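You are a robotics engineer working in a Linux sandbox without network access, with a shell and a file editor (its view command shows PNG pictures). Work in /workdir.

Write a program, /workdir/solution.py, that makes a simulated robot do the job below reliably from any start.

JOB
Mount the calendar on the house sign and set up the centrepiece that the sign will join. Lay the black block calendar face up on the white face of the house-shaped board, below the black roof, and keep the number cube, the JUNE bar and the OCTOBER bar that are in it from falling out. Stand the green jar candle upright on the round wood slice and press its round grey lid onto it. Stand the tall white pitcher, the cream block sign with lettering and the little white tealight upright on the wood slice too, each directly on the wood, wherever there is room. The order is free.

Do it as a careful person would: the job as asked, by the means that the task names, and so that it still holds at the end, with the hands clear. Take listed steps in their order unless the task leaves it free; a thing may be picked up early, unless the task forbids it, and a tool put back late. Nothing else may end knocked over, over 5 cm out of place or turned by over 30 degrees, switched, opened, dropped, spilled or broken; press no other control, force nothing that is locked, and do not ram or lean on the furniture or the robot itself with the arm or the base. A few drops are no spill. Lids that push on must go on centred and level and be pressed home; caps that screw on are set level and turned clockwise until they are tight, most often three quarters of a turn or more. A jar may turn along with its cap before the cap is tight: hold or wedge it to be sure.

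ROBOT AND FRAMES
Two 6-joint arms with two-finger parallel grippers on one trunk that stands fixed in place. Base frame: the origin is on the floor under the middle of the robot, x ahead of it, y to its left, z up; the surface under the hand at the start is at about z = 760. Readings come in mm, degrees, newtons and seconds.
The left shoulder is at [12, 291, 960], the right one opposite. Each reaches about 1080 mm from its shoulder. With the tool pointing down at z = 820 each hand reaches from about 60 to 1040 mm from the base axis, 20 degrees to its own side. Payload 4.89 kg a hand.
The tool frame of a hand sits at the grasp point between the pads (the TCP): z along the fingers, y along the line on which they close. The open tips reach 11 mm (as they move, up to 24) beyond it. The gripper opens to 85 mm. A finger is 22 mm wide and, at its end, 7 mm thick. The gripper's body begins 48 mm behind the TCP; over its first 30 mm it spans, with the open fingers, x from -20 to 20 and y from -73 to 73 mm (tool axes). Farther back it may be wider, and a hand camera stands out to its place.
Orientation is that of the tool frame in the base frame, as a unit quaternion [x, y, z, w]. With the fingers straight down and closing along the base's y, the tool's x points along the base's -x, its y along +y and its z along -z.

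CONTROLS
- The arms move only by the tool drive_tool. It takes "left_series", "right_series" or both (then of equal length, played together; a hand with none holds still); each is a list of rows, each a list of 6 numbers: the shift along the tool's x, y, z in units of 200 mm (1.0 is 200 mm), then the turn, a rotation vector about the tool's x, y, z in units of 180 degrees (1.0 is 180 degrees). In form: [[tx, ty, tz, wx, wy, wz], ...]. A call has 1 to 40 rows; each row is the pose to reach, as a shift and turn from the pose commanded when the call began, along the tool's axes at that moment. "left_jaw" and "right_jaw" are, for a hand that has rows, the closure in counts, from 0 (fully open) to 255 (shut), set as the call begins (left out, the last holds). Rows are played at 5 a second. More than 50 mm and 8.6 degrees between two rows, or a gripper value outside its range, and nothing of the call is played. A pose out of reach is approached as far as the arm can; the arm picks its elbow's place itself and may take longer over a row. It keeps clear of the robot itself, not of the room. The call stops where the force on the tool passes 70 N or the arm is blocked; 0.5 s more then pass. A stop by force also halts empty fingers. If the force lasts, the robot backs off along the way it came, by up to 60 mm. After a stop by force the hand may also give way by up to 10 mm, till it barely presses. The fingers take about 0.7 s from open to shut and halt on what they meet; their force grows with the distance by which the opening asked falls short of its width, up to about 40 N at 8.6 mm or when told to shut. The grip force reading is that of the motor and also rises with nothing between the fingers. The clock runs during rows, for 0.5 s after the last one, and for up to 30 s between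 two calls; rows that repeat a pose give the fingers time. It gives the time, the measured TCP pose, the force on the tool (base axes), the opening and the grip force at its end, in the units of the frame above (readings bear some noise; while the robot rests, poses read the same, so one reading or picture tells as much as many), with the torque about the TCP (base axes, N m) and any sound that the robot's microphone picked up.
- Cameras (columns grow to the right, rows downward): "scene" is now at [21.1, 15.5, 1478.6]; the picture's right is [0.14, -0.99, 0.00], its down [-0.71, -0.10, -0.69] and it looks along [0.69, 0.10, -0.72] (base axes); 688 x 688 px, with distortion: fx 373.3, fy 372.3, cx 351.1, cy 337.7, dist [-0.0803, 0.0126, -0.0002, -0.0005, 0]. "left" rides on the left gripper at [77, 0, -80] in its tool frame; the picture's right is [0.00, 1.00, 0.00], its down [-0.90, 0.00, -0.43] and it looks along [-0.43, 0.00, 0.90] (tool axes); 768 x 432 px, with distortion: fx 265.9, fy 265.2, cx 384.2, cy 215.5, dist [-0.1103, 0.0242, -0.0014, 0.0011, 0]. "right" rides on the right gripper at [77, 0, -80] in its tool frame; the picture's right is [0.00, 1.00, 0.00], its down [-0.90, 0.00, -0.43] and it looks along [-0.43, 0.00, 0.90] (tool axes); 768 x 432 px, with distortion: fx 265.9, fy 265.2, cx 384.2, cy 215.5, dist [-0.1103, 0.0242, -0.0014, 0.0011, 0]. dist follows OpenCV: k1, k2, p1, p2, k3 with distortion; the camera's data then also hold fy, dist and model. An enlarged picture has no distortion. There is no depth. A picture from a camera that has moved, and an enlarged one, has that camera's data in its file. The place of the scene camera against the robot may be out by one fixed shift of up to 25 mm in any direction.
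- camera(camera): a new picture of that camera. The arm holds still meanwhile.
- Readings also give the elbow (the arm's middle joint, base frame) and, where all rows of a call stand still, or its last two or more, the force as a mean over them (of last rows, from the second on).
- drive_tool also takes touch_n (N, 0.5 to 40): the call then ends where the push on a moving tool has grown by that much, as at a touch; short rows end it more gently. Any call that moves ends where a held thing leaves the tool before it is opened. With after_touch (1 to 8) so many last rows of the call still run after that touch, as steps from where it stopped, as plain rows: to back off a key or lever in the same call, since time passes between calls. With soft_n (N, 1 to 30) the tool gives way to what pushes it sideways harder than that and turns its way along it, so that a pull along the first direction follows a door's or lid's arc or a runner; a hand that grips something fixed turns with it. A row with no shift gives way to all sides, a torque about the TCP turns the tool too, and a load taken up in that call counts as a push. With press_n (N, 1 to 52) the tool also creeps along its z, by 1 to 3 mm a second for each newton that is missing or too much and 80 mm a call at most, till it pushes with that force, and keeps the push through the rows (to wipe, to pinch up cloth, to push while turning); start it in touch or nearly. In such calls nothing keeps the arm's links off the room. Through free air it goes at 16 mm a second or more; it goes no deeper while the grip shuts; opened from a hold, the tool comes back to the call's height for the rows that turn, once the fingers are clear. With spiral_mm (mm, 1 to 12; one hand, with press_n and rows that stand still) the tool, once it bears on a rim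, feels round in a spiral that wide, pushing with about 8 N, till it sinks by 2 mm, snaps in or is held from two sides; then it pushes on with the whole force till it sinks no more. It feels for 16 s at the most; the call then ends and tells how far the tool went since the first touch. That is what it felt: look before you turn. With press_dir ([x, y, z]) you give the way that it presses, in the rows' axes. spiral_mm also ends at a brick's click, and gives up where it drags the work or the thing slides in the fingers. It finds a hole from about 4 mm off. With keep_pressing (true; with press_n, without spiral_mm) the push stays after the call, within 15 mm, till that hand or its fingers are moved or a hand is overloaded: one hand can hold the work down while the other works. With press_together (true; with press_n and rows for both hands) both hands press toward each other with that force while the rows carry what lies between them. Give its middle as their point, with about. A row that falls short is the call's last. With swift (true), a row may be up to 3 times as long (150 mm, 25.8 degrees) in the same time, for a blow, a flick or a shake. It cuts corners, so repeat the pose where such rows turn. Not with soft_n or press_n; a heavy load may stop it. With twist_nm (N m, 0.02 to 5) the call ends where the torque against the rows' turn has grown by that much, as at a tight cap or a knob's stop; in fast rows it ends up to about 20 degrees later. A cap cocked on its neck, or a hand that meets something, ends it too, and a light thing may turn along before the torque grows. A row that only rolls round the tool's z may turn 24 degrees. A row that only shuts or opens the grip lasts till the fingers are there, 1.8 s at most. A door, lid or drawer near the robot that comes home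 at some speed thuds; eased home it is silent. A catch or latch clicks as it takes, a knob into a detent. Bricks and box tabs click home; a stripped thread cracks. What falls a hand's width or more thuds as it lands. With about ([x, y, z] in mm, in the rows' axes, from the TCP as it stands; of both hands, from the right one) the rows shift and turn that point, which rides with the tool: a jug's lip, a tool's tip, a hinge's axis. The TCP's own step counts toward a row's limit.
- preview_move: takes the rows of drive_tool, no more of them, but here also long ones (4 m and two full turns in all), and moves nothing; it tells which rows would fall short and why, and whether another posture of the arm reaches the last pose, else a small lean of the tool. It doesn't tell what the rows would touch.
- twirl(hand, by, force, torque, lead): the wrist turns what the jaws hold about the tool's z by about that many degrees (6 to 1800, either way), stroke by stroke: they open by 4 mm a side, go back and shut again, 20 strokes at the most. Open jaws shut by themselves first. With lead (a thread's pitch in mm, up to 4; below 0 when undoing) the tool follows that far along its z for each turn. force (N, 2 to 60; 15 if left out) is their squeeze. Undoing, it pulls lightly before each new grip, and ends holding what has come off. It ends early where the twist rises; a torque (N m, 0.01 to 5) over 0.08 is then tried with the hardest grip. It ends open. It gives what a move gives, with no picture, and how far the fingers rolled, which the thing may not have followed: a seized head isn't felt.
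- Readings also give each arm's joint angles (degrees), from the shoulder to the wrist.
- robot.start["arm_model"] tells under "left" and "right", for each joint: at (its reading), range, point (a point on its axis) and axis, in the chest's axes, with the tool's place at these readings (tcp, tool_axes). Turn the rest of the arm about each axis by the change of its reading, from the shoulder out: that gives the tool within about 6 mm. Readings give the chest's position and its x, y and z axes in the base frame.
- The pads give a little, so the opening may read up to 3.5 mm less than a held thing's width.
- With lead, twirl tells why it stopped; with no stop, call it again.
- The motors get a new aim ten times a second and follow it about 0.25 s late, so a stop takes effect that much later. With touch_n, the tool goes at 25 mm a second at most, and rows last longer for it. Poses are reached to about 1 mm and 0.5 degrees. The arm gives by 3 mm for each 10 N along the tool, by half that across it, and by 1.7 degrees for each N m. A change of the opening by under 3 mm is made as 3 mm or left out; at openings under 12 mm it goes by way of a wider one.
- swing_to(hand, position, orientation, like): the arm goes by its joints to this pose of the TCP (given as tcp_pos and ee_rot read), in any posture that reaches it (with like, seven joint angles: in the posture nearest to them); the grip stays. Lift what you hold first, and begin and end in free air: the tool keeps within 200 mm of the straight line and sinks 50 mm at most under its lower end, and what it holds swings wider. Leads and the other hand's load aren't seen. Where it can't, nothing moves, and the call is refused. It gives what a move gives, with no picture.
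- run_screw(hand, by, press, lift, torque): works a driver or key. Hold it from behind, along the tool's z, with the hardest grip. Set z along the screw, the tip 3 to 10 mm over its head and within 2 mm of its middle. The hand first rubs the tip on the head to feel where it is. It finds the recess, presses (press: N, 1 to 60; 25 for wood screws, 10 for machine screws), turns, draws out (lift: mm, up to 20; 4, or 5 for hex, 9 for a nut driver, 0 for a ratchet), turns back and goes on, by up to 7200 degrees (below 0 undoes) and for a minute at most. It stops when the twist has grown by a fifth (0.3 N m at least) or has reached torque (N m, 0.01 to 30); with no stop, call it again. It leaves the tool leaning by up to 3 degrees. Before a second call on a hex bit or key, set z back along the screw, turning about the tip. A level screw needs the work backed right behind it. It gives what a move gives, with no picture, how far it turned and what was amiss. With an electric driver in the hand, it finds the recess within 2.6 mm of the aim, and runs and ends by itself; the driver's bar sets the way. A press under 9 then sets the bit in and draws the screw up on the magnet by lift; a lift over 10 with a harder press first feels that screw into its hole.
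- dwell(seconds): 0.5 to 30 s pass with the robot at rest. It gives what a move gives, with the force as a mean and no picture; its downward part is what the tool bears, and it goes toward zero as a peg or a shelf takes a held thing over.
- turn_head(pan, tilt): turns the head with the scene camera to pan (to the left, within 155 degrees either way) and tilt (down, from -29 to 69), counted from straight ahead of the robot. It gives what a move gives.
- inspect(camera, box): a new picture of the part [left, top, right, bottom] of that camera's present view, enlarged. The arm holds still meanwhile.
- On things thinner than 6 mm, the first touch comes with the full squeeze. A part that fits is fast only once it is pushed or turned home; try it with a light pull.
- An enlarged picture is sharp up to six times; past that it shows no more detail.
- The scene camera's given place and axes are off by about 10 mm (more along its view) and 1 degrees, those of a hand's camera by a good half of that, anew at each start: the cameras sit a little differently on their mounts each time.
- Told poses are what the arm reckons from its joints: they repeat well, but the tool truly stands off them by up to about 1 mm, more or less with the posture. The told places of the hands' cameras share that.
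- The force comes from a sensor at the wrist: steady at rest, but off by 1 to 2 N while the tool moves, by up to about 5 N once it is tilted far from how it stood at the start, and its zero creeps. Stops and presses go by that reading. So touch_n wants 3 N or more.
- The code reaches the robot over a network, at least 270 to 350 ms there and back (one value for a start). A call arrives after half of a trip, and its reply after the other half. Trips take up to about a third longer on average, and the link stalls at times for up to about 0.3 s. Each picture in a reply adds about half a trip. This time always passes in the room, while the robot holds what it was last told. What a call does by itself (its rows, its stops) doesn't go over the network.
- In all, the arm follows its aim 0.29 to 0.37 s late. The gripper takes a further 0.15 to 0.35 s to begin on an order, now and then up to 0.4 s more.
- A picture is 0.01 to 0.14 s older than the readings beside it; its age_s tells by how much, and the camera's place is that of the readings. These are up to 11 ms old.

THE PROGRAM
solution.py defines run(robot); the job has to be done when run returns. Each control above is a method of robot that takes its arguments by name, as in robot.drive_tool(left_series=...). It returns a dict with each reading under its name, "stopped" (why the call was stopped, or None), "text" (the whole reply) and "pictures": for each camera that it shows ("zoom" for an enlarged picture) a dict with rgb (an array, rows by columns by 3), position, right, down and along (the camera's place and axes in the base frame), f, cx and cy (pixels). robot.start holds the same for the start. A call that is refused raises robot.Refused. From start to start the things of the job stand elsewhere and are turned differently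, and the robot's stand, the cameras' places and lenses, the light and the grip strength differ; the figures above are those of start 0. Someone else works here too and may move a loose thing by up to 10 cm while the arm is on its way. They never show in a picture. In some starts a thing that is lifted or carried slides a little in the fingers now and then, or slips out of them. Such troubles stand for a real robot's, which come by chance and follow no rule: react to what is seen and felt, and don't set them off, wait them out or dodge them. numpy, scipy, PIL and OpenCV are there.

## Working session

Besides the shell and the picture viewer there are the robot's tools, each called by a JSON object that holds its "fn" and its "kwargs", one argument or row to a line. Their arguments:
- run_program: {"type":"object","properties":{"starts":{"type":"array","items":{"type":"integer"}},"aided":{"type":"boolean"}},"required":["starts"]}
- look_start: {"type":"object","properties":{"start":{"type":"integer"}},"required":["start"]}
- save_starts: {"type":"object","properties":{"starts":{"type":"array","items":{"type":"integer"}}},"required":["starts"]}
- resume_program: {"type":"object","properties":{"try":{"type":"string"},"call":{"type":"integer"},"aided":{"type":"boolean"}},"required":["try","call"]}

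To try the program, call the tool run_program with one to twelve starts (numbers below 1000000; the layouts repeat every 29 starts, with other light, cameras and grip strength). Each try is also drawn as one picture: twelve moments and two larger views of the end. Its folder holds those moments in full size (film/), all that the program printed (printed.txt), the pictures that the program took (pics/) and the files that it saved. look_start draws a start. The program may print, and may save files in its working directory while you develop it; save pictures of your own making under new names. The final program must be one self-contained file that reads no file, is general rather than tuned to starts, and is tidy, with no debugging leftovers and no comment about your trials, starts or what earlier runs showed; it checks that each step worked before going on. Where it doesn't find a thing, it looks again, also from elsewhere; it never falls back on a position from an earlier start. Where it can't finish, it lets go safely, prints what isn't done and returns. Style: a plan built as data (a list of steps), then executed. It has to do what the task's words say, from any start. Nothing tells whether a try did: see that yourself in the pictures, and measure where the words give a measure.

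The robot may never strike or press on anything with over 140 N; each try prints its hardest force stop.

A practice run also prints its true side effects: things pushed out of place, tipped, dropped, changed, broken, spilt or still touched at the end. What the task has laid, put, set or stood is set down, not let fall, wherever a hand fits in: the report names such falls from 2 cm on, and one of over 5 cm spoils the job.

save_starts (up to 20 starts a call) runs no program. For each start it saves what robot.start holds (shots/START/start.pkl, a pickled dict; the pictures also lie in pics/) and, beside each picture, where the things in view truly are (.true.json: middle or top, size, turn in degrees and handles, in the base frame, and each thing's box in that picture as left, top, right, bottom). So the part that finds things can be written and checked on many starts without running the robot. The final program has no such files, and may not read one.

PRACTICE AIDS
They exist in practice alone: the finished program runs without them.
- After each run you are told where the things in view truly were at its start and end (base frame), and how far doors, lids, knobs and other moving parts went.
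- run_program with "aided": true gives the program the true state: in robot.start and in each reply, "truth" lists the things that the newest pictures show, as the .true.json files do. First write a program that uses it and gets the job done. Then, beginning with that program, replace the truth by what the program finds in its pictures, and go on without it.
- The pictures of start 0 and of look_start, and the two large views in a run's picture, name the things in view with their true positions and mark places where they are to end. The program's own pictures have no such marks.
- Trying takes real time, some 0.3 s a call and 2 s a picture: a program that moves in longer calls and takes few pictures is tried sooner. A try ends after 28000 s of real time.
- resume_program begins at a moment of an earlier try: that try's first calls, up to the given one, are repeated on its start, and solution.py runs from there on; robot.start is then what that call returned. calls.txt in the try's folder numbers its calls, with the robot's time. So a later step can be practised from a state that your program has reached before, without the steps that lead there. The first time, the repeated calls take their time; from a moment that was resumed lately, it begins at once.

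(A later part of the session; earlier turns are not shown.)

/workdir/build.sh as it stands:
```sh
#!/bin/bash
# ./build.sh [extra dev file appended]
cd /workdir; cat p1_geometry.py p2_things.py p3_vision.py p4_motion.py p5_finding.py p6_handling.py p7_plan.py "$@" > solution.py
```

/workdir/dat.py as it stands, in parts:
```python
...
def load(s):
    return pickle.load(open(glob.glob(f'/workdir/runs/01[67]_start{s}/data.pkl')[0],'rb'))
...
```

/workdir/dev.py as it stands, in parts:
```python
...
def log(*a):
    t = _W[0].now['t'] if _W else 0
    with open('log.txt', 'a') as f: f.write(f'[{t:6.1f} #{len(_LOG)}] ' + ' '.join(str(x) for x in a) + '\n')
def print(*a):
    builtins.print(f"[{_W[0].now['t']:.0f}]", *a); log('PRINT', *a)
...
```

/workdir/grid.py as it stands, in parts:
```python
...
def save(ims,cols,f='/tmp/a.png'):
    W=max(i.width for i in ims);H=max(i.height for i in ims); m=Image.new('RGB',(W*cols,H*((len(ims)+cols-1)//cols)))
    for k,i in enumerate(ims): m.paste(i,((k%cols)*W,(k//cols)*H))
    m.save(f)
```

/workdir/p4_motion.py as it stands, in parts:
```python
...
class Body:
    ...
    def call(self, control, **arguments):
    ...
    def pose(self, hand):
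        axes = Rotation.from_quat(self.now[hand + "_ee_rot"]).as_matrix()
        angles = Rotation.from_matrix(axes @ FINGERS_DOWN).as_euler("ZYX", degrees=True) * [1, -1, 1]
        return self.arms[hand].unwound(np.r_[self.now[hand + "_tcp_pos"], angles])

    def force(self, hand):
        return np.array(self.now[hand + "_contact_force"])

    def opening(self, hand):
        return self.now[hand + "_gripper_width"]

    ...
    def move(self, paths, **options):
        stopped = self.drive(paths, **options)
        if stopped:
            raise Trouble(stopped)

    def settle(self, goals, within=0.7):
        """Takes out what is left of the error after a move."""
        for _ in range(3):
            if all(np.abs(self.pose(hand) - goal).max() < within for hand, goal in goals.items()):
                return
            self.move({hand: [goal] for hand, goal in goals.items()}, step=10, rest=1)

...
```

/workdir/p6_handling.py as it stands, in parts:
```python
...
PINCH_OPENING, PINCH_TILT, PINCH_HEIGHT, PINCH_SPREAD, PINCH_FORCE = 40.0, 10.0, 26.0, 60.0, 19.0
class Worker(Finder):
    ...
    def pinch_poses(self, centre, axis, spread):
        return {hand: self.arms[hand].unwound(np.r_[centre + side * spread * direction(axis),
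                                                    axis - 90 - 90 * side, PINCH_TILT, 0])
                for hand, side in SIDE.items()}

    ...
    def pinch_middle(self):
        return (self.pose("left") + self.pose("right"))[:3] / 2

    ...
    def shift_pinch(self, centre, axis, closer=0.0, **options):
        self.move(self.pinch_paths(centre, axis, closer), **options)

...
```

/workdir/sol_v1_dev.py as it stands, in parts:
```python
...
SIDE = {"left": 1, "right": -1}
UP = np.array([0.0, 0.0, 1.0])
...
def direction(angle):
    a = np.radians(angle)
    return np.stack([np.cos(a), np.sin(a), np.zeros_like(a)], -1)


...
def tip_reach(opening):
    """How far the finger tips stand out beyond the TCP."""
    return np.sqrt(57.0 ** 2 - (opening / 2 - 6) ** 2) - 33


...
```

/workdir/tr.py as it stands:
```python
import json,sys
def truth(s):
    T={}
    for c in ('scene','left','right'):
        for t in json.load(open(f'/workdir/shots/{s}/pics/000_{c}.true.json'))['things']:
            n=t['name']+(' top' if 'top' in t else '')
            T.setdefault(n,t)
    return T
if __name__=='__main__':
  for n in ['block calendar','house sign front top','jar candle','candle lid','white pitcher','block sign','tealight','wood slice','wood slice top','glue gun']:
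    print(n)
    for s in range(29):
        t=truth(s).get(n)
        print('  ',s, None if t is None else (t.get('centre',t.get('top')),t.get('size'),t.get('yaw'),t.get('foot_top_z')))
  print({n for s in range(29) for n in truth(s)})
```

{"fn": "run_program", "kwargs": {
  "starts": [200,201,202,203,204,205,206,207]
}}

```text
start 200: the program ran to its end; ended at 1352 s after 658 calls; force stops 1, the hardest at 82 N; side effects: block sign tipped; picture: runs/020_start200/film.png
truly, at the start (base frame, mm): block calendar middle [959.0, 82.0, 777.0], turned -93.0 degrees; house sign front top [965.0, -87.0, 765.0], turned -102.0 degrees; jar candle middle [632.0, -283.0, 804.0], turned 180.0 degrees; wood slice top [620.0, 20.0, 785.0], turned -90.0 degrees; white pitcher middle [534.0, 434.0, 890.0], turned 179.0 degrees; block sign middle [490.0, -439.0, 797.0], turned 94.0 degrees; tealight middle [737.0, -200.0, 768.0], turned -162.0 degrees; candle lid middle [510.0, -240.0, 767.0], turned -90.0 degrees; wood offcut middle [769.0, 142.0, 764.0], turned -105.0 degrees; wood slice middle [623.0, 20.0, 772.0], turned -90.0 degrees; wood offcut middle [795.0, 193.0, 764.0], turned -50.0 degrees; blank plaque middle [785.0, 330.0, 766.0], turned -86.0 degrees; glue gun cord middle [785.0, -559.0, 768.0]; glue gun trigger middle [866.0, -378.0, 776.0], turned to -0.0 degrees (shut 0.0, open 17.0)
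truly, at the end (base frame, mm): block calendar middle [965.0, -87.0, 782.0], turned -102.0 degrees; house sign front top [965.0, -87.0, 765.0], turned -102.0 degrees; jar candle middle [651.0, -17.0, 829.0], turned 156.0 degrees; wood slice top [616.0, 56.0, 785.0], turned -87.0 degrees; white pitcher middle [634.0, 114.0, 915.0], turned 134.0 degrees; block sign middle [456.0, -435.0, 772.0], turned 94.0 degrees; tealight middle [556.0, -36.0, 793.0], turned 157.0 degrees
truly, parts that move: glue gun trigger turns from 0 (shut) to 17 (open) degrees: -0 at the start, -0 to -0 on the way, -0 at the end; loaded glue stick slides from 0 (shut) to 126 (open) mm: 0 at the start, 0 to 0 on the way, 0 at the end; feed carriage slides from 0 (shut) to 5 (open) mm: -0 at the start, -0 to -0 on the way, -0 at the end; outlet switch turns from -9 (shut) to 9 (open) degrees: 9 at the start, 9 to 9 on the way, 9 at the end; ink pad lid turns from 0 (shut) to 175 (open) degrees: -0 at the start, -0 to -0 on the way, -0 at the end; bottom right trim cabinet drawer slides from 0 (shut) to 125 (open) mm: 0 at the start, 0 to 0 on the way, 0 at the end; third right trim cabinet drawer slides from 0 (shut) to 125 (open) mm: 0 at the start, 0 to 0 on the way, 0 at the end; bottom third trim cabinet drawer slides from 0 (shut) to 125 (open) mm: 0 at the start, 0 to 0 on the way, 0 at the end
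[218] stand the block sign on the wood slice: stopped in row 5 (right hand): the held thing left the tool; the commanded pose is now the measured one
[364] stand the block sign on the wood slice: the sign is not to be seen
[560] stand the block sign on the wood slice: the sign is not to be seen
[601] stand the jar candle on the wood slice: stopped in row 3 (right hand): the force on the tool passed its limit at 82 N (the readings are from after the stop); the commanded pose is now the measured one
[800] stand the block sign on the wood slice: the sign is not to be seen
[1124] stand the block sign on the wood slice: the sign is not to be seen
[1323] stand the block sign on the wood slice: the sign is not to be seen
[1352] Not done: stand the block sign on the wood slice

start 201: the program ran to its end; ended at 758 s after 317 calls; force stops 0; side effects: wood slice was pushed out of place; offcut was pushed out of place; plaque was pushed out of place; offcut was pushed out of place; picture: runs/020_start201/film.png
truly, at the start (base frame, mm): block calendar middle [913.0, 184.0, 777.0], turned 179.0 degrees; house sign front top [915.0, -37.0, 765.0], turned -102.0 degrees; jar candle middle [600.0, -190.0, 804.0], turned -90.0 degrees; wood slice top [570.0, 70.0, 785.0], turned -90.0 degrees; white pitcher middle [548.0, 458.0, 890.0], turned 164.0 degrees; block sign middle [502.0, -459.0, 797.0], turned -45.0 degrees; tealight middle [736.0, -157.0, 768.0], turned 118.0 degrees; wood slice middle [573.0, 70.0, 772.0], turned -90.0 degrees; glue gun trigger middle [816.0, -328.0, 776.0], turned to -0.0 degrees (shut 0.0, open 17.0); glue gun middle [813.0, -339.0, 776.0], turned -67.0 degrees; glue gun cord middle [735.0, -509.0, 768.0]; wood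 offcut middle [719.0, 191.0, 764.0], turned -105.0 degrees; loaded glue stick middle [834.0, -212.0, 776.0], slid to 0.0 (shut 0.0, open 126.0); wood offcut middle [745.0, 243.0, 764.0], turned -50.0 degrees; drip tile middle [909.0, -402.0, 762.0], turned -67.0 degrees; candle lid middle [460.0, -190.0, 767.0], turned -90.0 degrees
truly, at the end (base frame, mm): block calendar middle [920.0, -40.0, 782.0], turned -102.0 degrees; house sign front top [915.0, -37.0, 765.0], turned -102.0 degrees; jar candle middle [684.0, 130.0, 829.0], turned -91.0 degrees; wood slice top [649.0, 201.0, 785.0], turned -114.0 degrees; white pitcher middle [667.0, 263.0, 915.0], turned 136.0 degrees; block sign middle [566.0, 226.0, 822.0], turned -90.0 degrees; tealight middle [583.0, 115.0, 793.0], turned 117.0 degrees
truly, parts that move: glue gun trigger turns from 0 (shut) to 17 (open) degrees: -0 at the start, -0 to -0 on the way, -0 at the end; loaded glue stick slides from 0 (shut) to 126 (open) mm: 0 at the start, 0 to 0 on the way, 0 at the end; feed carriage slides from 0 (shut) to 5 (open) mm: -0 at the start, -0 to -0 on the way, -0 at the end; outlet switch turns from -9 (shut) to 9 (open) degrees: 9 at the start, 9 to 9 on the way, 9 at the end
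[219] stand the block sign on the wood slice: the sign came to rest at the wrong height
[322] stand the tealight on the wood slice: the tealight is no longer where it was
[344] stand the tealight on the wood slice: the tealight is no longer where it was
[368] stand the tealight on the wood slice: the tealight is no longer where it was
[391] stand the tealight on the wood slice: the tealight is no longer where it was
[758] All done.

start 202: the program ran to its end; ended at 507 s after 233 calls; force stops 0; side effects: none; picture: runs/020_start202/film.png
truly, at the start (base frame, mm): block calendar middle [941.0, 71.0, 777.0], turned -90.0 degrees; house sign front top [965.0, -87.0, 765.0], turned -102.0 degrees; jar candle middle [667.0, -224.0, 804.0], turned -178.0 degrees; wood slice top [620.0, 20.0, 785.0], turned -90.0 degrees; white pitcher middle [567.0, 503.0, 890.0], turned -13.0 degrees; block sign middle [586.0, -473.0, 797.0], turned -92.0 degrees; tealight middle [826.0, -111.0, 768.0], turned 167.0 degrees; wood slice middle [623.0, 20.0, 772.0], turned -90.0 degrees; wood offcut middle [769.0, 141.0, 764.0], turned -105.0 degrees; candle lid middle [510.0, -240.0, 767.0], turned -90.0 degrees; wood offcut middle [795.0, 193.0, 764.0], turned -50.0 degrees; blank plaque middle [785.0, 330.0, 766.0], turned -86.0 degrees; low digit cube middle [888.0, 90.0, 777.0], turned -90.0 degrees; month bar middle [908.0, 73.0, 777.0], turned -92.0 degrees; month bar middle [909.0, 72.0, 768.0], turned -91.0 degrees; month bar middle [869.0, -68.0, 765.0], turned 87.0 degrees
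truly, at the end (base frame, mm): block calendar middle [967.0, -90.0, 782.0], turned -102.0 degrees; house sign front top [965.0, -87.0, 765.0], turned -102.0 degrees; jar candle middle [655.0, -55.0, 829.0], turned -179.0 degrees; wood slice top [620.0, 20.0, 785.0], turned -90.0 degrees; white pitcher middle [648.0, 109.0, 915.0], turned 16.0 degrees; block sign middle [537.0, 42.0, 822.0], turned -90.0 degrees; tealight middle [555.0, -67.0, 793.0], turned -164.0 degrees
truly, parts that move: loaded glue stick slides from 0 (shut) to 126 (open) mm: 0 at the start, 0 to 0 on the way, 0 at the end; glue gun trigger turns from 0 (shut) to 17 (open) degrees: -0 at the start, -0 to -0 on the way, -0 at the end; feed carriage slides from 0 (shut) to 5 (open) mm: -0 at the start, -0 to -0 on the way, -0 at the end; outlet switch turns from -9 (shut) to 9 (open) degrees: 9 at the start, 9 to 9 on the way, 9 at the end
[406] stand the pitcher on the wood slice: stopped in row 15 (left hand): the held thing left the tool; the commanded pose is now the measured one
[507] All done.

start 203: the program ran to its end; ended at 498 s after 236 calls; force stops 0; side effects: none; picture: runs/020_start203/film.png
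truly, at the start (base frame, mm): block calendar middle [954.0, 70.0, 777.0], turned -145.0 degrees; house sign front top [965.0, -137.0, 765.0], turned -102.0 degrees; jar candle middle [650.0, -290.0, 804.0], turned -90.0 degrees; wood slice top [620.0, -30.0, 785.0], turned -90.0 degrees; white pitcher middle [559.0, 436.0, 890.0], turned -20.0 degrees; block sign middle [634.0, -417.0, 797.0], turned 149.0 degrees; tealight middle [739.0, -255.0, 768.0], turned 113.0 degrees; candle lid middle [510.0, -290.0, 767.0], turned -90.0 degrees
truly, at the end (base frame, mm): block calendar middle [967.0, -137.0, 782.0], turned -103.0 degrees; house sign front top [965.0, -137.0, 765.0], turned -102.0 degrees; jar candle middle [655.0, -103.0, 829.0], turned -89.0 degrees; wood slice top [620.0, -30.0, 785.0], turned -90.0 degrees; white pitcher middle [672.0, 50.0, 915.0], turned -45.0 degrees; block sign middle [538.0, -7.0, 822.0], turned 90.0 degrees; tealight middle [555.0, -116.0, 793.0], turned 143.0 degrees
truly, parts that move: loaded glue stick slides from 0 (shut) to 126 (open) mm: 0 at the start, 0 to 0 on the way, 0 at the end; glue gun trigger turns from 0 (shut) to 17 (open) degrees: -0 at the start, -0 to -0 on the way, -0 at the end; feed carriage slides from 0 (shut) to 5 (open) mm: -0 at the start, -0 to -0 on the way, -0 at the end; outlet switch turns from -9 (shut) to 9 (open) degrees: 9 at the start, 9 to 9 on the way, 9 at the end
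[498] All done.

start 204: the program ran to its end; ended at 1943 s after 870 calls; force stops 0; side effects: candle/cap broken; picture: runs/020_start204/film.png
truly, at the start (base frame, mm): block calendar middle [998.0, 103.0, 777.0], turned -137.0 degrees; house sign front top [1015.0, -87.0, 765.0], turned -102.0 degrees; jar candle middle [700.0, -240.0, 804.0], turned -90.0 degrees; wood slice top [670.0, 20.0, 785.0], turned -90.0 degrees; white pitcher middle [659.0, 449.0, 890.0], turned 97.0 degrees; block sign middle [655.0, -452.0, 797.0], turned -158.0 degrees; tealight middle [828.0, -191.0, 768.0], turned 118.0 degrees; candle lid middle [560.0, -240.0, 767.0], turned -90.0 degrees; wood slice middle [673.0, 20.0, 772.0], turned -90.0 degrees; glue gun trigger middle [915.0, -378.0, 776.0], turned to -0.0 degrees (shut 0.0, open 17.0); glue gun middle [913.0, -389.0, 776.0], turned -67.0 degrees; glue gun cord middle [835.0, -559.0, 768.0]; loaded glue stick middle [934.0, -262.0, 776.0], slid to 0.0 (shut 0.0, open 126.0); wood offcut middle [819.0, 141.0, 764.0], turned -105.0 degrees
truly, at the end (base frame, mm): block calendar middle [1017.0, -88.0, 782.0], turned -103.0 degrees; house sign front top [1015.0, -87.0, 765.0], turned -102.0 degrees; jar candle middle [706.0, -53.0, 829.0], turned -90.0 degrees; wood slice top [670.0, 20.0, 785.0], turned -90.0 degrees; white pitcher middle [687.0, 98.0, 915.0], turned 60.0 degrees; block sign middle [589.0, 43.0, 822.0], turned -90.0 degrees; tealight middle [605.0, -67.0, 793.0], turned 119.0 degrees
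truly, parts that move: glue gun trigger turns from 0 (shut) to 17 (open) degrees: -0 at the start, -0 to -0 on the way, -0 at the end; loaded glue stick slides from 0 (shut) to 126 (open) mm: 0 at the start, 0 to 0 on the way, 0 at the end; feed carriage slides from 0 (shut) to 5 (open) mm: -0 at the start, -0 to -0 on the way, -0 at the end; outlet switch turns from -9 (shut) to 9 (open) degrees: 9 at the start, 9 to 9 on the way, 9 at the end; third third trim cabinet drawer slides from 0 (shut) to 125 (open) mm: 0 at the start, 0 to 0 on the way, 0 at the end; ink pad lid turns from 0 (shut) to 175 (open) degrees: -0 at the start, -0 to -0 on the way, -0 at the end
[277] stand the tealight on the wood slice: the fingers closed to 32 mm, not on the tealight
[401] lay the lid on the jar: the lid is not between the fingers
[576] lay the lid on the jar: the lid is not to be seen
[752] press the lid home: the lid is not to be seen
[976] lay the lid on the jar: the lid is not to be seen
[1149] press the lid home: the lid is not to be seen
[1368] lay the lid on the jar: the lid is not to be seen
[1538] press the lid home: the lid is not to be seen
[1758] lay the lid on the jar: the lid is not to be seen
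[1930] press the lid home: the lid is not to be seen
[1943] Not done: lay the lid on the jar; press the lid home

start 205: the program ran to its end; ended at 549 s after 264 calls; force stops 0; side effects: none; picture: runs/020_start205/film.png
truly, at the start (base frame, mm): block calendar middle [970.0, 178.0, 777.0], turned -118.0 degrees; house sign front top [965.0, -37.0, 765.0], turned -102.0 degrees; jar candle middle [625.0, -225.0, 804.0], turned 92.0 degrees; wood slice top [620.0, 70.0, 785.0], turned -90.0 degrees; white pitcher middle [635.0, 427.0, 890.0], turned -13.0 degrees; block sign middle [643.0, -545.0, 797.0], turned -33.0 degrees; tealight middle [726.0, -164.0, 768.0], turned -133.0 degrees; candle lid middle [510.0, -190.0, 767.0], turned -90.0 degrees; wood slice middle [623.0, 70.0, 772.0], turned -90.0 degrees; wood offcut middle [769.0, 192.0, 764.0], turned -105.0 degrees; wood offcut middle [795.0, 243.0, 764.0], turned -50.0 degrees
truly, at the end (base frame, mm): block calendar middle [969.0, -37.0, 782.0], turned -102.0 degrees; house sign front top [965.0, -37.0, 765.0], turned -102.0 degrees; jar candle middle [654.0, -2.0, 829.0], turned 92.0 degrees; wood slice top [620.0, 70.0, 785.0], turned -90.0 degrees; white pitcher middle [662.0, 159.0, 915.0], turned -29.0 degrees; block sign middle [538.0, 93.0, 822.0], turned 90.0 degrees; tealight middle [556.0, -17.0, 793.0], turned -132.0 degrees
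truly, parts that move: loaded glue stick slides from 0 (shut) to 126 (open) mm: 0 at the start, 0 to 0 on the way, 0 at the end; glue gun trigger turns from 0 (shut) to 17 (open) degrees: -0 at the start, -0 to -0 on the way, -0 at the end; feed carriage slides from 0 (shut) to 5 (open) mm: -0 at the start, -0 to -0 on the way, -0 at the end; outlet switch turns from -9 (shut) to 9 (open) degrees: 9 at the start, 9 to 9 on the way, 9 at the end
[280] stand the tealight on the wood slice: the fingers closed to 32 mm, not on the tealight
[549] All done.

start 206: the program ran to its end; ended at 548 s after 251 calls; force stops 0; side effects: none; picture: runs/020_start206/film.png
truly, at the start (base frame, mm): block calendar middle [1014.0, 144.0, 777.0], turned -169.0 degrees; house sign front top [965.0, -37.0, 765.0], turned -102.0 degrees; jar candle middle [650.0, -190.0, 804.0], turned -90.0 degrees; wood slice top [620.0, 70.0, 785.0], turned -90.0 degrees; white pitcher middle [609.0, 527.0, 890.0], turned -176.0 degrees; block sign middle [520.0, -485.0, 797.0], turned 17.0 degrees; tealight middle [836.0, -85.0, 768.0], turned -81.0 degrees; candle lid middle [510.0, -190.0, 767.0], turned -90.0 degrees; wood slice middle [623.0, 70.0, 772.0], turned -90.0 degrees; wood offcut middle [769.0, 191.0, 764.0], turned -105.0 degrees; wood offcut middle [795.0, 243.0, 764.0], turned -50.0 degrees; blank plaque middle [785.0, 380.0, 766.0], turned -86.0 degrees
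truly, at the end (base frame, mm): block calendar middle [968.0, -37.0, 782.0], turned -102.0 degrees; house sign front top [965.0, -37.0, 765.0], turned -102.0 degrees; jar candle middle [657.0, -3.0, 829.0], turned -91.0 degrees; wood slice top [620.0, 70.0, 785.0], turned -90.0 degrees; white pitcher middle [640.0, 129.0, 915.0], turned 134.0 degrees; block sign middle [538.0, 92.0, 822.0], turned 90.0 degrees; tealight middle [556.0, -18.0, 793.0], turned -51.0 degrees
truly, parts that move: loaded glue stick slides from 0 (shut) to 126 (open) mm: 0 at the start, 0 to 0 on the way, 0 at the end; glue gun trigger turns from 0 (shut) to 17 (open) degrees: -0 at the start, -0 to -0 on the way, -0 at the end; feed carriage slides from 0 (shut) to 5 (open) mm: -0 at the start, -0 to -0 on the way, -0 at the end; second right trim cabinet drawer slides from 0 (shut) to 125 (open) mm: 0 at the start, 0 to 0 on the way, 0 at the end; outlet switch turns from -9 (shut) to 9 (open) degrees: 9 at the start, 9 to 9 on the way, 9 at the end
[421] lay the lid on the jar: stopped in row 3 (left hand): the held thing left the tool; the commanded pose is now the measured one
[547] All done.

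start 207: the program ran to its end; ended at 501 s after 231 calls; force stops 0; side effects: none; picture: runs/020_start207/film.png
truly, at the start (base frame, mm): block calendar middle [945.0, 148.0, 777.0], turned -134.0 degrees; house sign front top [965.0, -37.0, 765.0], turned -102.0 degrees; jar candle middle [665.0, -210.0, 804.0], turned 159.0 degrees; wood slice top [620.0, 70.0, 785.0], turned -90.0 degrees; white pitcher middle [522.0, 372.0, 890.0], turned -88.0 degrees; block sign middle [534.0, -306.0, 797.0], turned -43.0 degrees; tealight middle [828.0, -18.0, 768.0], turned 168.0 degrees; candle lid middle [510.0, -190.0, 767.0], turned -90.0 degrees; wood slice middle [623.0, 70.0, 772.0], turned -90.0 degrees; wood offcut middle [769.0, 191.0, 764.0], turned -105.0 degrees; wood offcut middle [795.0, 243.0, 764.0], turned -50.0 degrees; blank plaque middle [785.0, 380.0, 766.0], turned -86.0 degrees
truly, at the end (base frame, mm): block calendar middle [967.0, -40.0, 782.0], turned -103.0 degrees; house sign front top [965.0, -37.0, 765.0], turned -102.0 degrees; jar candle middle [656.0, -4.0, 829.0], turned 158.0 degrees; wood slice top [620.0, 70.0, 785.0], turned -90.0 degrees; white pitcher middle [675.0, 142.0, 915.0], turned -89.0 degrees; block sign middle [538.0, 92.0, 822.0], turned -90.0 degrees; tealight middle [555.0, -20.0, 793.0], turned 153.0 degrees
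truly, parts that move: loaded glue stick slides from 0 (shut) to 126 (open) mm: 0 at the start, 0 to 0 on the way, 0 at the end; glue gun trigger turns from 0 (shut) to 17 (open) degrees: -0 at the start, -0 to -0 on the way, -0 at the end; feed carriage slides from 0 (shut) to 5 (open) mm: -0 at the start, -0 to -0 on the way, -0 at the end
[500] All done.
```

```bash
cd /workdir && cat > lg.sh <<'EOF'
#!/bin/bash
# lg.sh RUN t0 t1 : log lines in a time window
awk -v a=$2 -v b=$3 '{t=$0; sub(/^\[ */,"",t); t=t+0; if (t>=a && t<=b) print}' /workdir/runs/$1/log.txt | sed -E "s/ +/ /g; s/\[ /[/g; s/the commanded pose.*//; s/'//g" | cut -c1-${4:-220}
EOF
chmod +x lg.sh; ./lg.sh 020_start204 375 406; echo; ./lg.sh 020_start206 385 430
```

```text
[377.7 #172] drive 7 {left_jaw: 135, right_jaw: 135} l [560.3 -166.7 816.4 -90. 10.1 -0.1] F[0.9 0.3 0.2] w40.0 r [560. -313.8 816. 90.2 10.2 -0. ] F[0.3 0.2 0.5] w40.3 
[379.1 #173] drive 2 {} l [560.5 -165.5 816.6 -90. 10.1 0. ] F[0.8 0. -0.2] w40.0 r [561.1 -313.9 815.9 89.8 10.2 0. ] F[0.2 0.2 0.4] w40.3 
[381.7 #174] drive 8 {touch_n: 4} l [560.7 -165.7 785.6 -90. 10.1 0. ] F[0.7 0.4 0.1] w40.0 r [560.5 -313.9 786. 89.8 10.2 0. ] F[1. 0.2 -0.1] w40.3 
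[384.5 #175] drive 9 {} l [560.8 -178.6 785.4 -90. 10.1 -0.1] F[0.9 0.1 0.4] w40.0 r [560.3 -300.9 785.9 89.8 10.2 0. ] F[0.7 -0.6 0.1] w40.3 
[386.1 #176] drive 3 {} l [560.1 -179.6 785.8 -90.2 9.8 -0.1] F[1.3 6.7 -0.6] w40.0 r [560.5 -300.9 786. 89.9 9.9 0. ] F[0.4 -6.7 0. ] w40.3 
[387.8 #177] drive 3 {} l [561.7 -179.3 786.1 -90.4 9.4 -0.1] F[0.8 14. -0.6] w40.0 r [561.2 -300.1 786.2 90.1 9.5 -0.1] F[0.7 -13.6 -0.4] w40.3 
[389.4 #178] drive 3 {} l [560.8 -179.6 786. -90.4 9.4 -0.1] F[1.2 16.2 1.3] w40.0 r [560.7 -300. 786.5 90.1 9.3 -0.1] F[0.9 -15.7 -0.7] w40.3 
[391.2 #179] drive 4 {} l [560.2 -179.5 800.7 -90.5 9.2 -0.1] F[0.5 16. -1.3] w40.0 r [559.9 -300.1 800.4 90.2 9.4 -0. ] F[0.6 -15.7 -0.4] w40.3 
[395.1 #180] drive 14 {} l [558.6 -182.8 912.6 -90. 10.1 0. ] F[0.7 0. -0.4] w40.0 r [560.3 -297. 912.1 89.8 10.2 0. ] F[0.4 0.1 -0.2] w40.3 heard: crash
[396.9 #181] drive 4 {} l [560.7 -184.8 912.1 -90. 10.1 0. ] F[0.9 0.1 -0.2] w40.0 r [560.1 -293.8 912.1 89.8 10.2 0. ] F[0.6 -0.1 -0.1] w40.3 
[398.9 #182] drive 5 {left_jaw: 111, right_jaw: 111} l [561.1 -171.5 912.4 -90. 10.1 0. ] F[1.1 -0.6 0. ] w48.0 r [560.4 -307.7 912. 89.8 10.2 0. ] F[0.9 0.7 0. ] w48.3 
[401.3 #183] drive 7 {} l [560.1 -156.9 1012.5 -90. 10.1 0. ] F[0.9 -0.2 -0.2] w48.0 r [560.4 -322.4 1012.6 89.8 10.2 0. ] F[0.2 0.4 -0.2] w48.3 
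[401.3 #183] PRINT lay the lid on the jar: the lid is not between the fingers

[385.1 #174] drive 2 {} l [511.1 -116. 816. -90. 10. -0.4] F[0.2 0.9 0.3] w40.3 r [510.5 -263.6 815.7 90.2 10. 0.1] F[0.6 0.2 0.5] w39.6 
[387.6 #175] drive 8 {touch_n: 4} l [511.4 -116.2 785.8 -90. 10. -0.4] F[0.2 0.8 0.7] w40.3 r [510.9 -263.7 785.4 90.2 10. 0.1] F[0.1 -0.1 1.6] w39.6 
[390.4 #176] drive 9 {} l [510.4 -129. 786.3 -90. 10. -0.4] F[0.3 1.7 0.2] w40.3 r [511.5 -250.7 786.6 90.2 10. 0.1] F[0.7 0.1 0.5] w39.6 
[391.9 #177] drive 3 {} l [511.3 -129.5 786.1 -90. 9.8 -0.4] F[-0.6 7. 1.5] w40.3 r [511.2 -250. 786.4 90.2 9.8 0.1] F[0.6 -6. 0.1] w40.0 
[393.5 #178] drive 3 {} l [511.3 -130. 786.3 -90. 9.4 -0.5] F[0.2 15.5 2.4] w40.7 r [511.1 -249.9 786.3 90.3 9.4 -0. ] F[1. -13.9 1.5] w40.3 
[395.0 #179] drive 3 {} l [511.2 -130.1 786.1 -90. 9.4 -0.5] F[0. 16.7 3.9] w41.1 r [511. -249.9 786.4 90.3 9.3 -0.1] F[1.2 -16.9 2.3] w40.3 
[396.7 #180] drive 4 {} l [510.9 -130.3 798.7 -90.1 9.3 -0.6] F[-0.2 15.1 -0.5] w41.1 r [510.7 -249.7 800.6 90.3 9.3 0.1] F[0.9 -14.7 0.1] w40.3 
[398.3 #181] drive 3 {} l [510.7 -129.7 801.1 -90. 9.2 -0.5] F[0.6 17. -1.2] w41.1 r [510.9 -249.3 800.5 90.4 9.3 0.1] F[-0.5 -16.1 -0.2] w40.3 
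[402.0 #182] drive 14 {} l [510.5 -130.6 912.4 -90.1 9.2 -0.5] F[-0.2 15.1 -0.6] w41.1 r [510.1 -250. 912.4 90.2 9.3 0.1] F[0.9 -13.9 -0.7] w40.3 
[403.5 #183] drive 3 {} l [510.6 -130.1 912.3 -90.1 9.2 -0.5] F[0.2 16.2 -0.9] w41.1 r [510.4 -249.5 911.3 90.3 9.3 0.1] F[0.8 -15.2 -0.8] w40.3 
[405.1 #184] drive 3 {} l [511.2 -130.2 912.3 -90. 9.1 -0.5] F[0.6 18.8 -0.3] w41.1 r [511.5 -249.7 912. 90.3 9.1 0.1] F[-0.1 -17.5 -0.5] w40.3 
[409.0 #185] drive 15 {} l [584.5 -36.9 910.4 -90. 9.2 -0.4] F[0.7 17.6 -0.5] w41.1 r [584.8 -156.3 913.3 90.4 9.2 0.2] F[-0.3 -17.4 1.2] w40.7 
[410.5 #186] drive 3 {} l [584.1 -36.4 912.2 -90. 9. -0.4] F[0. 18.9 -0.8] w41.1 r [584.1 -155.9 912.1 90.3 9.1 0.1] F[0.3 -18.8 0.4] w40.7 
[415.1 #187] drive 15 {} l [658.3 56.8 910.4 -90.1 9.4 -0.2] F[1.1 18.1 0.4] w40.0 r [658.5 -63. 913.3 90.6 9.2 0.2] F[-1.3 -17.1 0.5] w40.3 
[416.9 #188] drive 3 {} l [657.4 55.7 912.2 -89.3 9.4 -0.1] F[0.3 0.9 0.1] w40.3 r [657.8 -61.2 912.4 89.7 9.1 0.2] F[0.5 -0.2 0.6] w39.6 stopped in row 3 (left hand): the held thing left the tool; 
[418.8 #189] drive 5 {left_jaw: 111, right_jaw: 111} l [657.2 70.2 912.7 -89.2 9.4 -0.1] F[0.3 0.4 0.2] w48.5 r [657.7 -75.7 912.7 89.7 9.3 0.1] F[0.5 0.5 0.7] w47.7 
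[421.1 #190] drive 7 {} l [657.7 84.3 1012.5 -89.3 9.4 -0.1] F[0.2 0.5 0.3] w48.5 r [657.4 -89.6 1012.5 89.6 9.2 0.1] F[-0.1 0.6 -0.1] w47.7 
[421.1 #190] PRINT lay the lid on the jar: stopped in row 3 (left hand): the held thing left the tool; 
[426.1 #191] drive 20 {left_jaw: 0} l [330.1 619.3 1181.2 59.8 0.2 -0.1] F[1. 0.2 0.8] w85.1 
[429.3 #192] drive 11 {right_jaw: 0} r [718.1 24.7 1055.1 24.5 -7.2 -0.1] F[0.5 0.1 0.7] w85.1 
[429.3 #193] locate lid pic 57 0.99 [657.9 -2.4 870. 0. ] near [657.8 -2.7 870. 0. ]
```

```bash
cd /workdir && ./lg.sh 020_start201 190 226; echo; ./lg.sh 020_start200 200 228; echo;  ./lg.sh 020_start200 572 606
```

```text
[190.0 #84] drive 2 {} r [503.2 -459.8 819. -45.2 0.2 0.2] F[-0.2 -0.2 -0.2] w45.9 
[192.6 #85] drive 5 {right_jaw: 255} r [503.2 -459.8 819. -45.2 0.1 0. ] F[-0.4 0. 0. ] w24.8 
[194.8 #86] drive 6 {} r [502.7 -459.6 863.5 -45.2 0.1 0. ] F[-0.3 -0.4 -0.7] w24.8 
[203.1 #87] drive 36 {} r [489.3 92.5 863.8 -89.7 0.1 -0.6] F[-3.7 -3.6 -0.4] w25.5 
[204.7 #88] drive 25 {touch_n: 3.28} r [488.6 92.7 862.4 -89.7 -0.2 -0.5] F[-3.6 -2.7 1.5] w25.5 stopped in row 4 (right hand): the force on the tool changed by as much as was asked; 
[211.6 #89] drive 29 {} r [501.1 -459.5 864.7 -45.5 0.2 0.5] F[-0.2 0. -0.8] w24.8 
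[214.5 #90] drive 26 {touch_n: 3.56} r [501.7 -459.8 850.1 -45.5 0.2 0.5] F[-0.2 0.1 -1. ] w24.8 stopped in row 10 (right hand): the force on the tool changed by as much as was asked; 
[217.0 #91] drive 5 {right_jaw: 117} r [501.7 -459.8 850.1 -45.5 0.2 0.5] F[-0.2 0.1 -0.1] w46.2 
[219.0 #92] drive 5 {} r [500.6 -459.8 950.6 -45.5 0.3 0.4] F[-0.5 -0.5 0. ] w46.2 
[219.0 #92] PRINT stand the block sign on the wood slice: the sign came to rest at the wrong height
[222.9 #93] drive 14 {right_jaw: 0} r [627.8 108.1 1106.7 33. -7.2 0.1] F[-0.2 -0.6 -0.2] w85.1 
[222.9 #94] locate slice pic 34 0.68 [647.9 200.1 760. 243.7] near [571.2 71. 760. 270.2]

[200.6 #85] drive 16 {right_jaw: 0} r [489.8 -437.8 918.6 94.5 0.1 0.2] F[-0.2 0.5 0.9] w85.3 
[200.6 #86] check sign pic 34 0.96 [0.7 -0.9 0. -0.1]
[203.3 #87] drive 6 {right_jaw: 117} r [489.6 -438.4 873.7 94.5 0.1 -0.1] F[0. 0.6 0.5] w46.1 
[207.2 #88] drive 14 {touch_n: 4} r [489.5 -437.8 818.1 94.3 0.1 -0.1] F[0. 0.8 0.7] w46.1 
[209.6 #89] drive 5 {right_jaw: 255} r [489.5 -437.8 818.3 94. -0.2 -0.1] F[-0.4 0.1 0.4] w24.9 
[211.8 #90] drive 6 {} r [489.2 -437.2 863.7 94.5 0.2 0.2] F[0. 1. -0.7] w24.9 
[213.6 #91] drive 32 {} r [494.9 -386.2 864.2 93.9 -0.2 0.3] F[0.5 0.4 0.4] w0.0 stopped in row 5 (right hand): the held thing left the tool; 
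[216.2 #92] drive 5 {right_jaw: 117} r [494.9 -386.1 864.2 93.9 0.1 0.2] F[0.1 0.4 0.4] w46.4 
[218.3 #93] drive 6 {} r [495.2 -386. 964.2 93.9 0. 0.2] F[0.5 0.7 0. ] w46.4 
[218.3 #93] PRINT stand the block sign on the wood slice: stopped in row 5 (right hand): the held thing left the tool; 
[221.9 #94] drive 12 {right_jaw: 0} r [678. 53.2 1107.1 27.5 -7.3 -0.3] F[-0.4 0.4 0.1] w85.3 
[221.9 #95] locate slice pic 35 0.92 [618.6 21.4 760. 270.1] near [618.6 21.5 760. 270.1]
[225.7 #96] drive 11 {right_jaw: 0} r [559.2 -401.6 1003.9 -13.4 -7.1 0.5] F[0. 0.3 0.2] w85.3 
[225.7 #97] locate sign pic 36 0.45 [441.9 -417.2 760. 94.3] near [494.9 -386.2 760. 93.9]
[227.7 #98] drive 2 {right_jaw: 0} r [504.8 -440.3 1006.5 -20. -6.7 -0.1] F[0. 0.4 0.1] w85.3 
[227.7 #99] locate sign pic 37 0.42 [432.9 -422.2 760. 94.6] near [441.9 -417.2 760. 94.3]

[574.2 #273] drive 12 {right_jaw: 0} r [698.1 -281.6 1018.2 0.6 -7.3 -0.1] F[0.4 -0.4 0.2] w85.3 
[574.2 #274] locate jar pic 115 1.00 [631.2 -282.1 760. 0. ] near [631.3 -282. 760. 0. ]
[574.2 #274] TRANSFER jar right [631.2 -330.1 849.4 0. 0. 0. ] -> [654.6 -99.1 874.4 0. 0. 0. ] w 5 z 45
[576.6 #275] drive 3 {right_jaw: 0} r [630.9 -330.6 949.6 -0. 0.3 0. ] F[0.7 -0.2 0.3] w85.3 
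[576.6 #276] check jar pic 116 0.99 [-0.3 -0.3 0. 0. ]
[579.5 #277] drive 7 {right_jaw: 165} r [631.5 -329.5 904.3 -0. 0.2 0. ] F[0.1 -0.1 0.7] w29.9 
[583.3 #278] drive 14 {touch_n: 4} r [631. -330.3 849.5 -0. -0.3 0. ] F[0. -0.1 0.7] w29.9 
[585.9 #279] drive 5 {right_jaw: 255} r [631.1 -330.1 849.7 -0.1 -0.3 0.1] F[0.6 1.4 0.5] w4.3 
[588.1 #280] drive 6 {} r [631.2 -330.4 894.1 0. 0.2 -0.3] F[0.2 -0.1 -6.1] w4.3 
[592.3 #281] drive 16 {} r [656.1 -96.9 911.4 -0. 0.2 0.2] F[-1.2 1.5 31.8] w2.3 
[593.9 #282] drive 3 {} r [655.5 -95.2 910.6 -0.1 0.1 0.5] F[-2.6 6.3 64. ] w2.3 
[595.2 #283] drive 3 {} r [656.3 -95.1 912.1 -0.1 -0. 0.7] F[-0.4 -1. 4.4] w0.0 stopped in row 3 (right hand): the force on the tool passed its limit at 82 N (the readings are from after the stop); 
[599.1 #284] drive 5 {right_jaw: 165} r [657. -94.8 912.9 -0.1 0.2 0.6] F[0.1 -0.5 0.5] w29.9 
[601.1 #285] drive 5 {} r [656.2 -97.6 1009.5 -0.1 0.2 0.6] F[0.1 -0.2 0.3] w29.9 
[601.1 #285] PRINT stand the jar candle on the wood slice: stopped in row 3 (right hand): the force on the tool passed its limit at 82 N (the readings are from after the stop); 
[603.1 #286] drive 5 {right_jaw: 0} r [679.1 52.1 1108.5 27.6 -6.8 0. ] F[0.5 -0.6 0.1] w85.3 
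[603.1 #287] locate slice pic 117 0.92 [614.7 57. 760. 273.9] near [619.6 20.9 760. 269.7]
[605.3 #288] drive 3 {right_jaw: 0} r [718.4 -24.1 1044.1 20.9 -7.4 0.2] F[0.3 -0.1 -0.2] w85.3 
[605.3 #289] locate jar pic 118 0.00 [656.4 -47.1 785. -0.1] near [656.4 -47.1 785. -0.1]
```

```bash
cd /workdir
sed -n 178,186p runs/020_start204/calls.txt | cut -c1-200
cat > exp_head.py <<'EOF'

import pickle
from PIL import Image
np.set_printoptions(precision=1, suppress=True, linewidth=200)
def mk(robot, cls=Worker):
    if 'arm_model' not in robot.start:
        s = pickle.load(open('/workdir/shots/0/start.pkl', 'rb')); robot.start['arm_model'] = s['arm_model']
    return cls(robot)
def st(w, tag='', hands=SIDE):
    print(tag, *[f"{h[0]} {w.pose(h)} F{w.force(h)} w{w.opening(h)}" for h in hands], *[l for l in w.now['text'].splitlines() if l.startswith('heard')])
def snap(w, cam, box, name):
    r = w.call('inspect', camera=cam, box=box); Image.fromarray(r['pictures']['zoom']['rgb']).save(name + '.png'); return r
EOF
cat > exp1.py <<'EOF'
def run(robot):
    w = mk(robot); st(w)
    c = w.pinch_middle()
    snap(w, 'right', [264, 230, 504, 400], 'r0'); snap(w, 'left', [264, 230, 504, 400], 'l0')
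    for k, dz in enumerate((20, 40, 70, 112)):
        w.shift_pinch(c + dz * UP, 90, step=14, ease=True, rest=2); st(w, dz)
        r = snap(w, 'right', [264, 230, 504, 400], f'r{k+1}'); print([ (t['name'], t.get('centre'), t.get('size')) for t in r.get('truth', []) if 'lid' in t['name']])
EOF
./build.sh exp_head.py exp1.py; python - <<'EOF'
from tr import truth
T=truth(0); T=T if isinstance(T,list) else list(T.values())
print([t for t in T if 'lid' in t['name'] or 'jar' in t['name']])
EOF
```

```text
178 389.4 s drive_tool
179 391.2 s drive_tool
180 395.1 s drive_tool
181 396.9 s drive_tool
182 398.9 s drive_tool
183 401.3 s drive_tool
184 406.5 s drive_tool
185 407.8 s drive_tool
186 411.0 s drive_tool
[{'name': 'jar candle', 'centre': [650.0, -290.0, 804.0], 'size': [100.0, 100.0, 88.0], 'yaw': -90.0, 'tilt': 0, 'foot_top_z': [760.0, 848.0], 'box': [492, 331, 547, 389]}, {'name': 'candle lid', 'centre': [510.0, -290.0, 767.0], 'size': [102.0, 102.0, 14.0], 'yaw': -90.0, 'tilt': 0, 'foot_top_z': [760.0, 774.0], 'box': [499, 400, 550, 444]}]
```

{"fn": "resume_program", "kwargs": {
  "try": "020_start204",
  "call": 179,
  "aided": true
}}

```text
start 204: the program ran to its end; ended at 404 s after 10 calls; force stops 0; side effects: candle/cap on the floor; picture: runs/021_start204/film.png
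truly, at the start (base frame, mm): block calendar middle [998.0, 103.0, 777.0], turned -137.0 degrees; house sign front top [1015.0, -87.0, 765.0], turned -102.0 degrees; jar candle middle [700.0, -240.0, 804.0], turned -90.0 degrees; wood slice top [670.0, 20.0, 785.0], turned -90.0 degrees; white pitcher middle [659.0, 449.0, 890.0], turned 97.0 degrees; block sign middle [655.0, -452.0, 797.0], turned -158.0 degrees; tealight middle [828.0, -191.0, 768.0], turned 118.0 degrees; candle lid middle [560.0, -240.0, 767.0], turned -90.0 degrees; wood slice middle [673.0, 20.0, 772.0], turned -90.0 degrees; glue gun trigger middle [915.0, -378.0, 776.0], turned to -0.0 degrees (shut 0.0, open 17.0); glue gun middle [913.0, -389.0, 776.0], turned -67.0 degrees; glue gun cord middle [835.0, -559.0, 768.0]; loaded glue stick middle [934.0, -262.0, 776.0], slid to 0.0 (shut 0.0, open 126.0); wood offcut middle [819.0, 141.0, 764.0], turned -105.0 degrees
truly, at the end (base frame, mm): block calendar middle [1017.0, -88.0, 782.0], turned -103.0 degrees; house sign front top [1015.0, -87.0, 765.0], turned -102.0 degrees; jar candle middle [706.0, -53.0, 829.0], turned -90.0 degrees; wood slice top [670.0, 20.0, 785.0], turned -90.0 degrees; white pitcher middle [659.0, 449.0, 890.0], turned 97.0 degrees; block sign middle [589.0, 43.0, 822.0], turned -90.0 degrees; tealight middle [605.0, -67.0, 793.0], turned 119.0 degrees; wood slice middle [673.0, 20.0, 772.0], turned -90.0 degrees; glue gun trigger middle [915.0, -378.0, 776.0], turned to -0.0 degrees (shut 0.0, open 17.0); loaded glue stick middle [934.0, -262.0, 776.0], slid to 0.0 (shut 0.0, open 126.0); glue gun middle [913.0, -389.0, 776.0], turned -67.0 degrees; month bar middle [919.0, -68.0, 765.0], turned 87.0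 degrees; glue gun cord middle [835.0, -559.0, 768.0]; wood offcut middle [819.0, 141.0, 764.0], turned -105.0 degrees; low digit cube middle [970.0, -58.0, 782.0], turned -103.0 degrees
truly, parts that move: glue gun trigger turns from 0 (shut) to 17 (open) degrees: -0 at the start, -0 to -0 on the way, -0 at the end; loaded glue stick slides from 0 (shut) to 126 (open) mm: 0 at the start, 0 to 0 on the way, 0 at the end; outlet switch turns from -9 (shut) to 9 (open) degrees: 9 at the start, 9 to 9 on the way, 9 at the end
 l [ 560.4 -179.5  800.6  -90.5    9.2   -0.1] F[ 0.5 16.  -1.3] w40.0 r [ 560.  -300.1  800.4   90.2    9.4   -0. ] F[  0.6 -15.7  -0.4] w40.3
20 l [ 559.2 -180.1  821.   -90.4    9.4   -0.1] F[ 1.1 15.2 -1. ] w40.0 r [ 560.2 -300.7  820.8   90.2    9.3   -0.1] F[  0.  -14.3  -0.9] w40.3
[('candle lid', [559.0, -240.0, 801.0], [102.0, 102.0, 14.0])]
40 l [ 560.1 -178.8  840.1  -90.4    9.4   -0.1] F[ 0.7 13.9 -0.7] w40.0 r [ 559.7 -299.6  840.1   90.1    9.5    0.1] F[  0.4 -14.   -0.7] w40.3
[('candle lid', [559.0, -239.0, 820.0], [102.0, 102.0, 14.0])]
70 l [ 560.4 -180.3  871.5  -90.4    9.5   -0. ] F[ 1.  10.4  1. ] w40.0 r [ 560.7 -299.4  870.6   90.1    9.6   -0. ] F[ 0.4 -9.6 -0.9] w40.3
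[('candle lid', [487.0, -241.0, 770.0], [102.0, 102.0, 14.0])]
112 l [ 559.4 -183.4  912.4  -90.    10.1    0. ] F[ 1.1 -0.4 -0.7] w40.0 r [ 559.7 -296.2  912.9   89.7   10.2    0. ] F[ 0.4  0.1 -0.3] w40.3 heard: thud
[]
```

```bash
cd /workdir && ls runs/021_start204; cd runs/021_start204 && python ../../mont.py /tmp/m.png 3 560 l0.png r0.png r1.png r2.png r3.png r4.png; cat ../../mont.py
```

```text
calls.txt
film
film.png
l0.png
pics
printed.txt
r0.png
r1.png
r2.png
r3.png
r4.png
solution.py
import sys
from PIL import Image
def mont(files,out,cols=2,w=None):
    ims=[Image.open(f).convert('RGB') for f in files]
    if w: ims=[i.resize((w,int(i.height*w/i.width)),Image.LANCZOS) for i in ims]
    W=max(i.width for i in ims);H=max(i.height for i in ims)
    m=Image.new('RGB',(W*cols,H*((len(ims)+cols-1)//cols)))
    for k,i in enumerate(ims): m.paste(i,((k%cols)*W,(k//cols)*H))
    m.save(out)
if __name__=='__main__':
    mont(sys.argv[4:],sys.argv[1],int(sys.argv[2]),int(sys.argv[3]))
```

View /tmp/m.png

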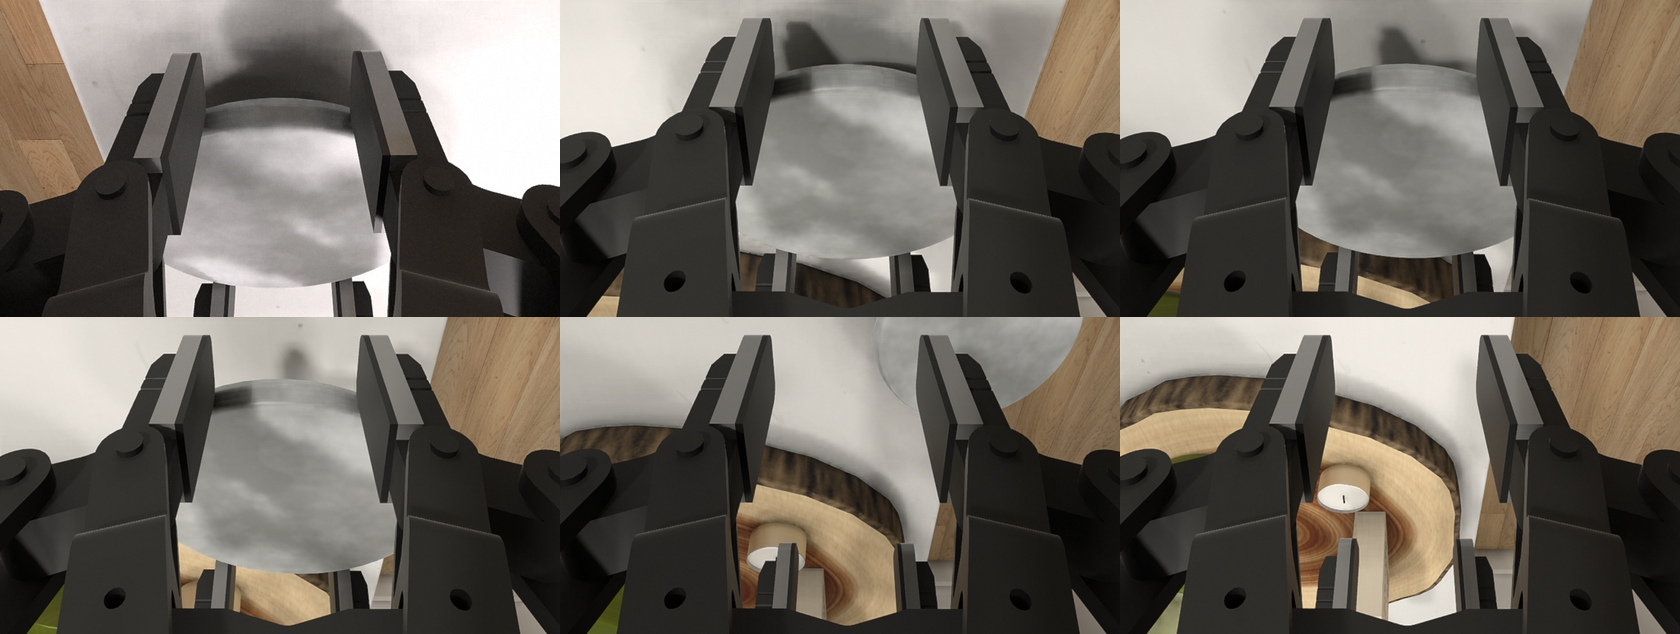

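```bash
cd /workdir && grep -n "check lid" runs/020_start20{4,6}/log.txt | head -3 | cut -c1-90; cat > exp1.py <<'EOF'
PINCH_OPENING, PINCH_TILT, PINCH_FORCE = 62.0, 6.0, 30.0
def geom(tips):
    reach = tip_reach(PINCH_OPENING); c, s, _ = direction(PINCH_TILT)
    return tips + reach * c + 11 * s, np.sqrt(51**2 - (PINCH_OPENING / 2)**2) + 11 * c + (reach - 3) * s
def lidst(w, tag, name=None):
    r = snap(w, 'right', [264, 230, 504, 400], name or 'x')
    t = [t for t in r.get('truth', []) if t['name'] == 'candle lid']
    st(w, f"{tag} lid {np.array(t[0]['centre']) - w.pinch_middle()} tilt {t[0]['tilt']}" if t else f'{tag} no lid')
def run(robot):
    global PINCH_SPREAD
    w = mk(robot); H, PINCH_SPREAD = geom(1.5); print(H, PINCH_SPREAD)
    c = np.r_[w.pinch_middle()[:2], 760 + H]; axis = 90
    above = w.pinch_poses(c + 30 * UP, axis, PINCH_SPREAD + 14)
    w.move({h: [p] for h, p in above.items()}, step=15, rest=2, jaw=PINCH_OPENING); w.settle(above)
    w.shift_pinch(c, axis, step=4, touch_n=4); w.settle(w.pinch_poses(c, axis, PINCH_SPREAD + 14)); st(w, 'down')
    zero = w.force('left') - w.force('right')
    w.shift_pinch(c, axis, 13, step=2, rest=2); st(w, 'near')
    for k in range(7):
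        push = (w.force('left') - w.force('right') - zero) @ direction(axis) / 2
        if push > PINCH_FORCE - 3: break
        w.shift_pinch(c, axis, min(2.5, 0.18 * (PINCH_FORCE - push)), step=3, rest=2); st(w, 'sq')
    lidst(w, 'pinched', 'r0')
    for k, dz in enumerate((15, 40, 60, 90, 127, 60, 15)):
        w.shift_pinch(c + dz * UP, axis, step=14, ease=True, rest=2); lidst(w, dz, f'r{k+1}')
EOF
./build.sh exp_head.py exp1.py
```

```text
runs/020_start204/log.txt:160:[ 374.7 #171] check lid pic 57 0.73 [-0.2 -0.3  0.   0. ]
runs/020_start206/log.txt:159:[ 380.0 #172] check lid pic 56 0.72 [-0.8 -0.6  0.   0. ]
```

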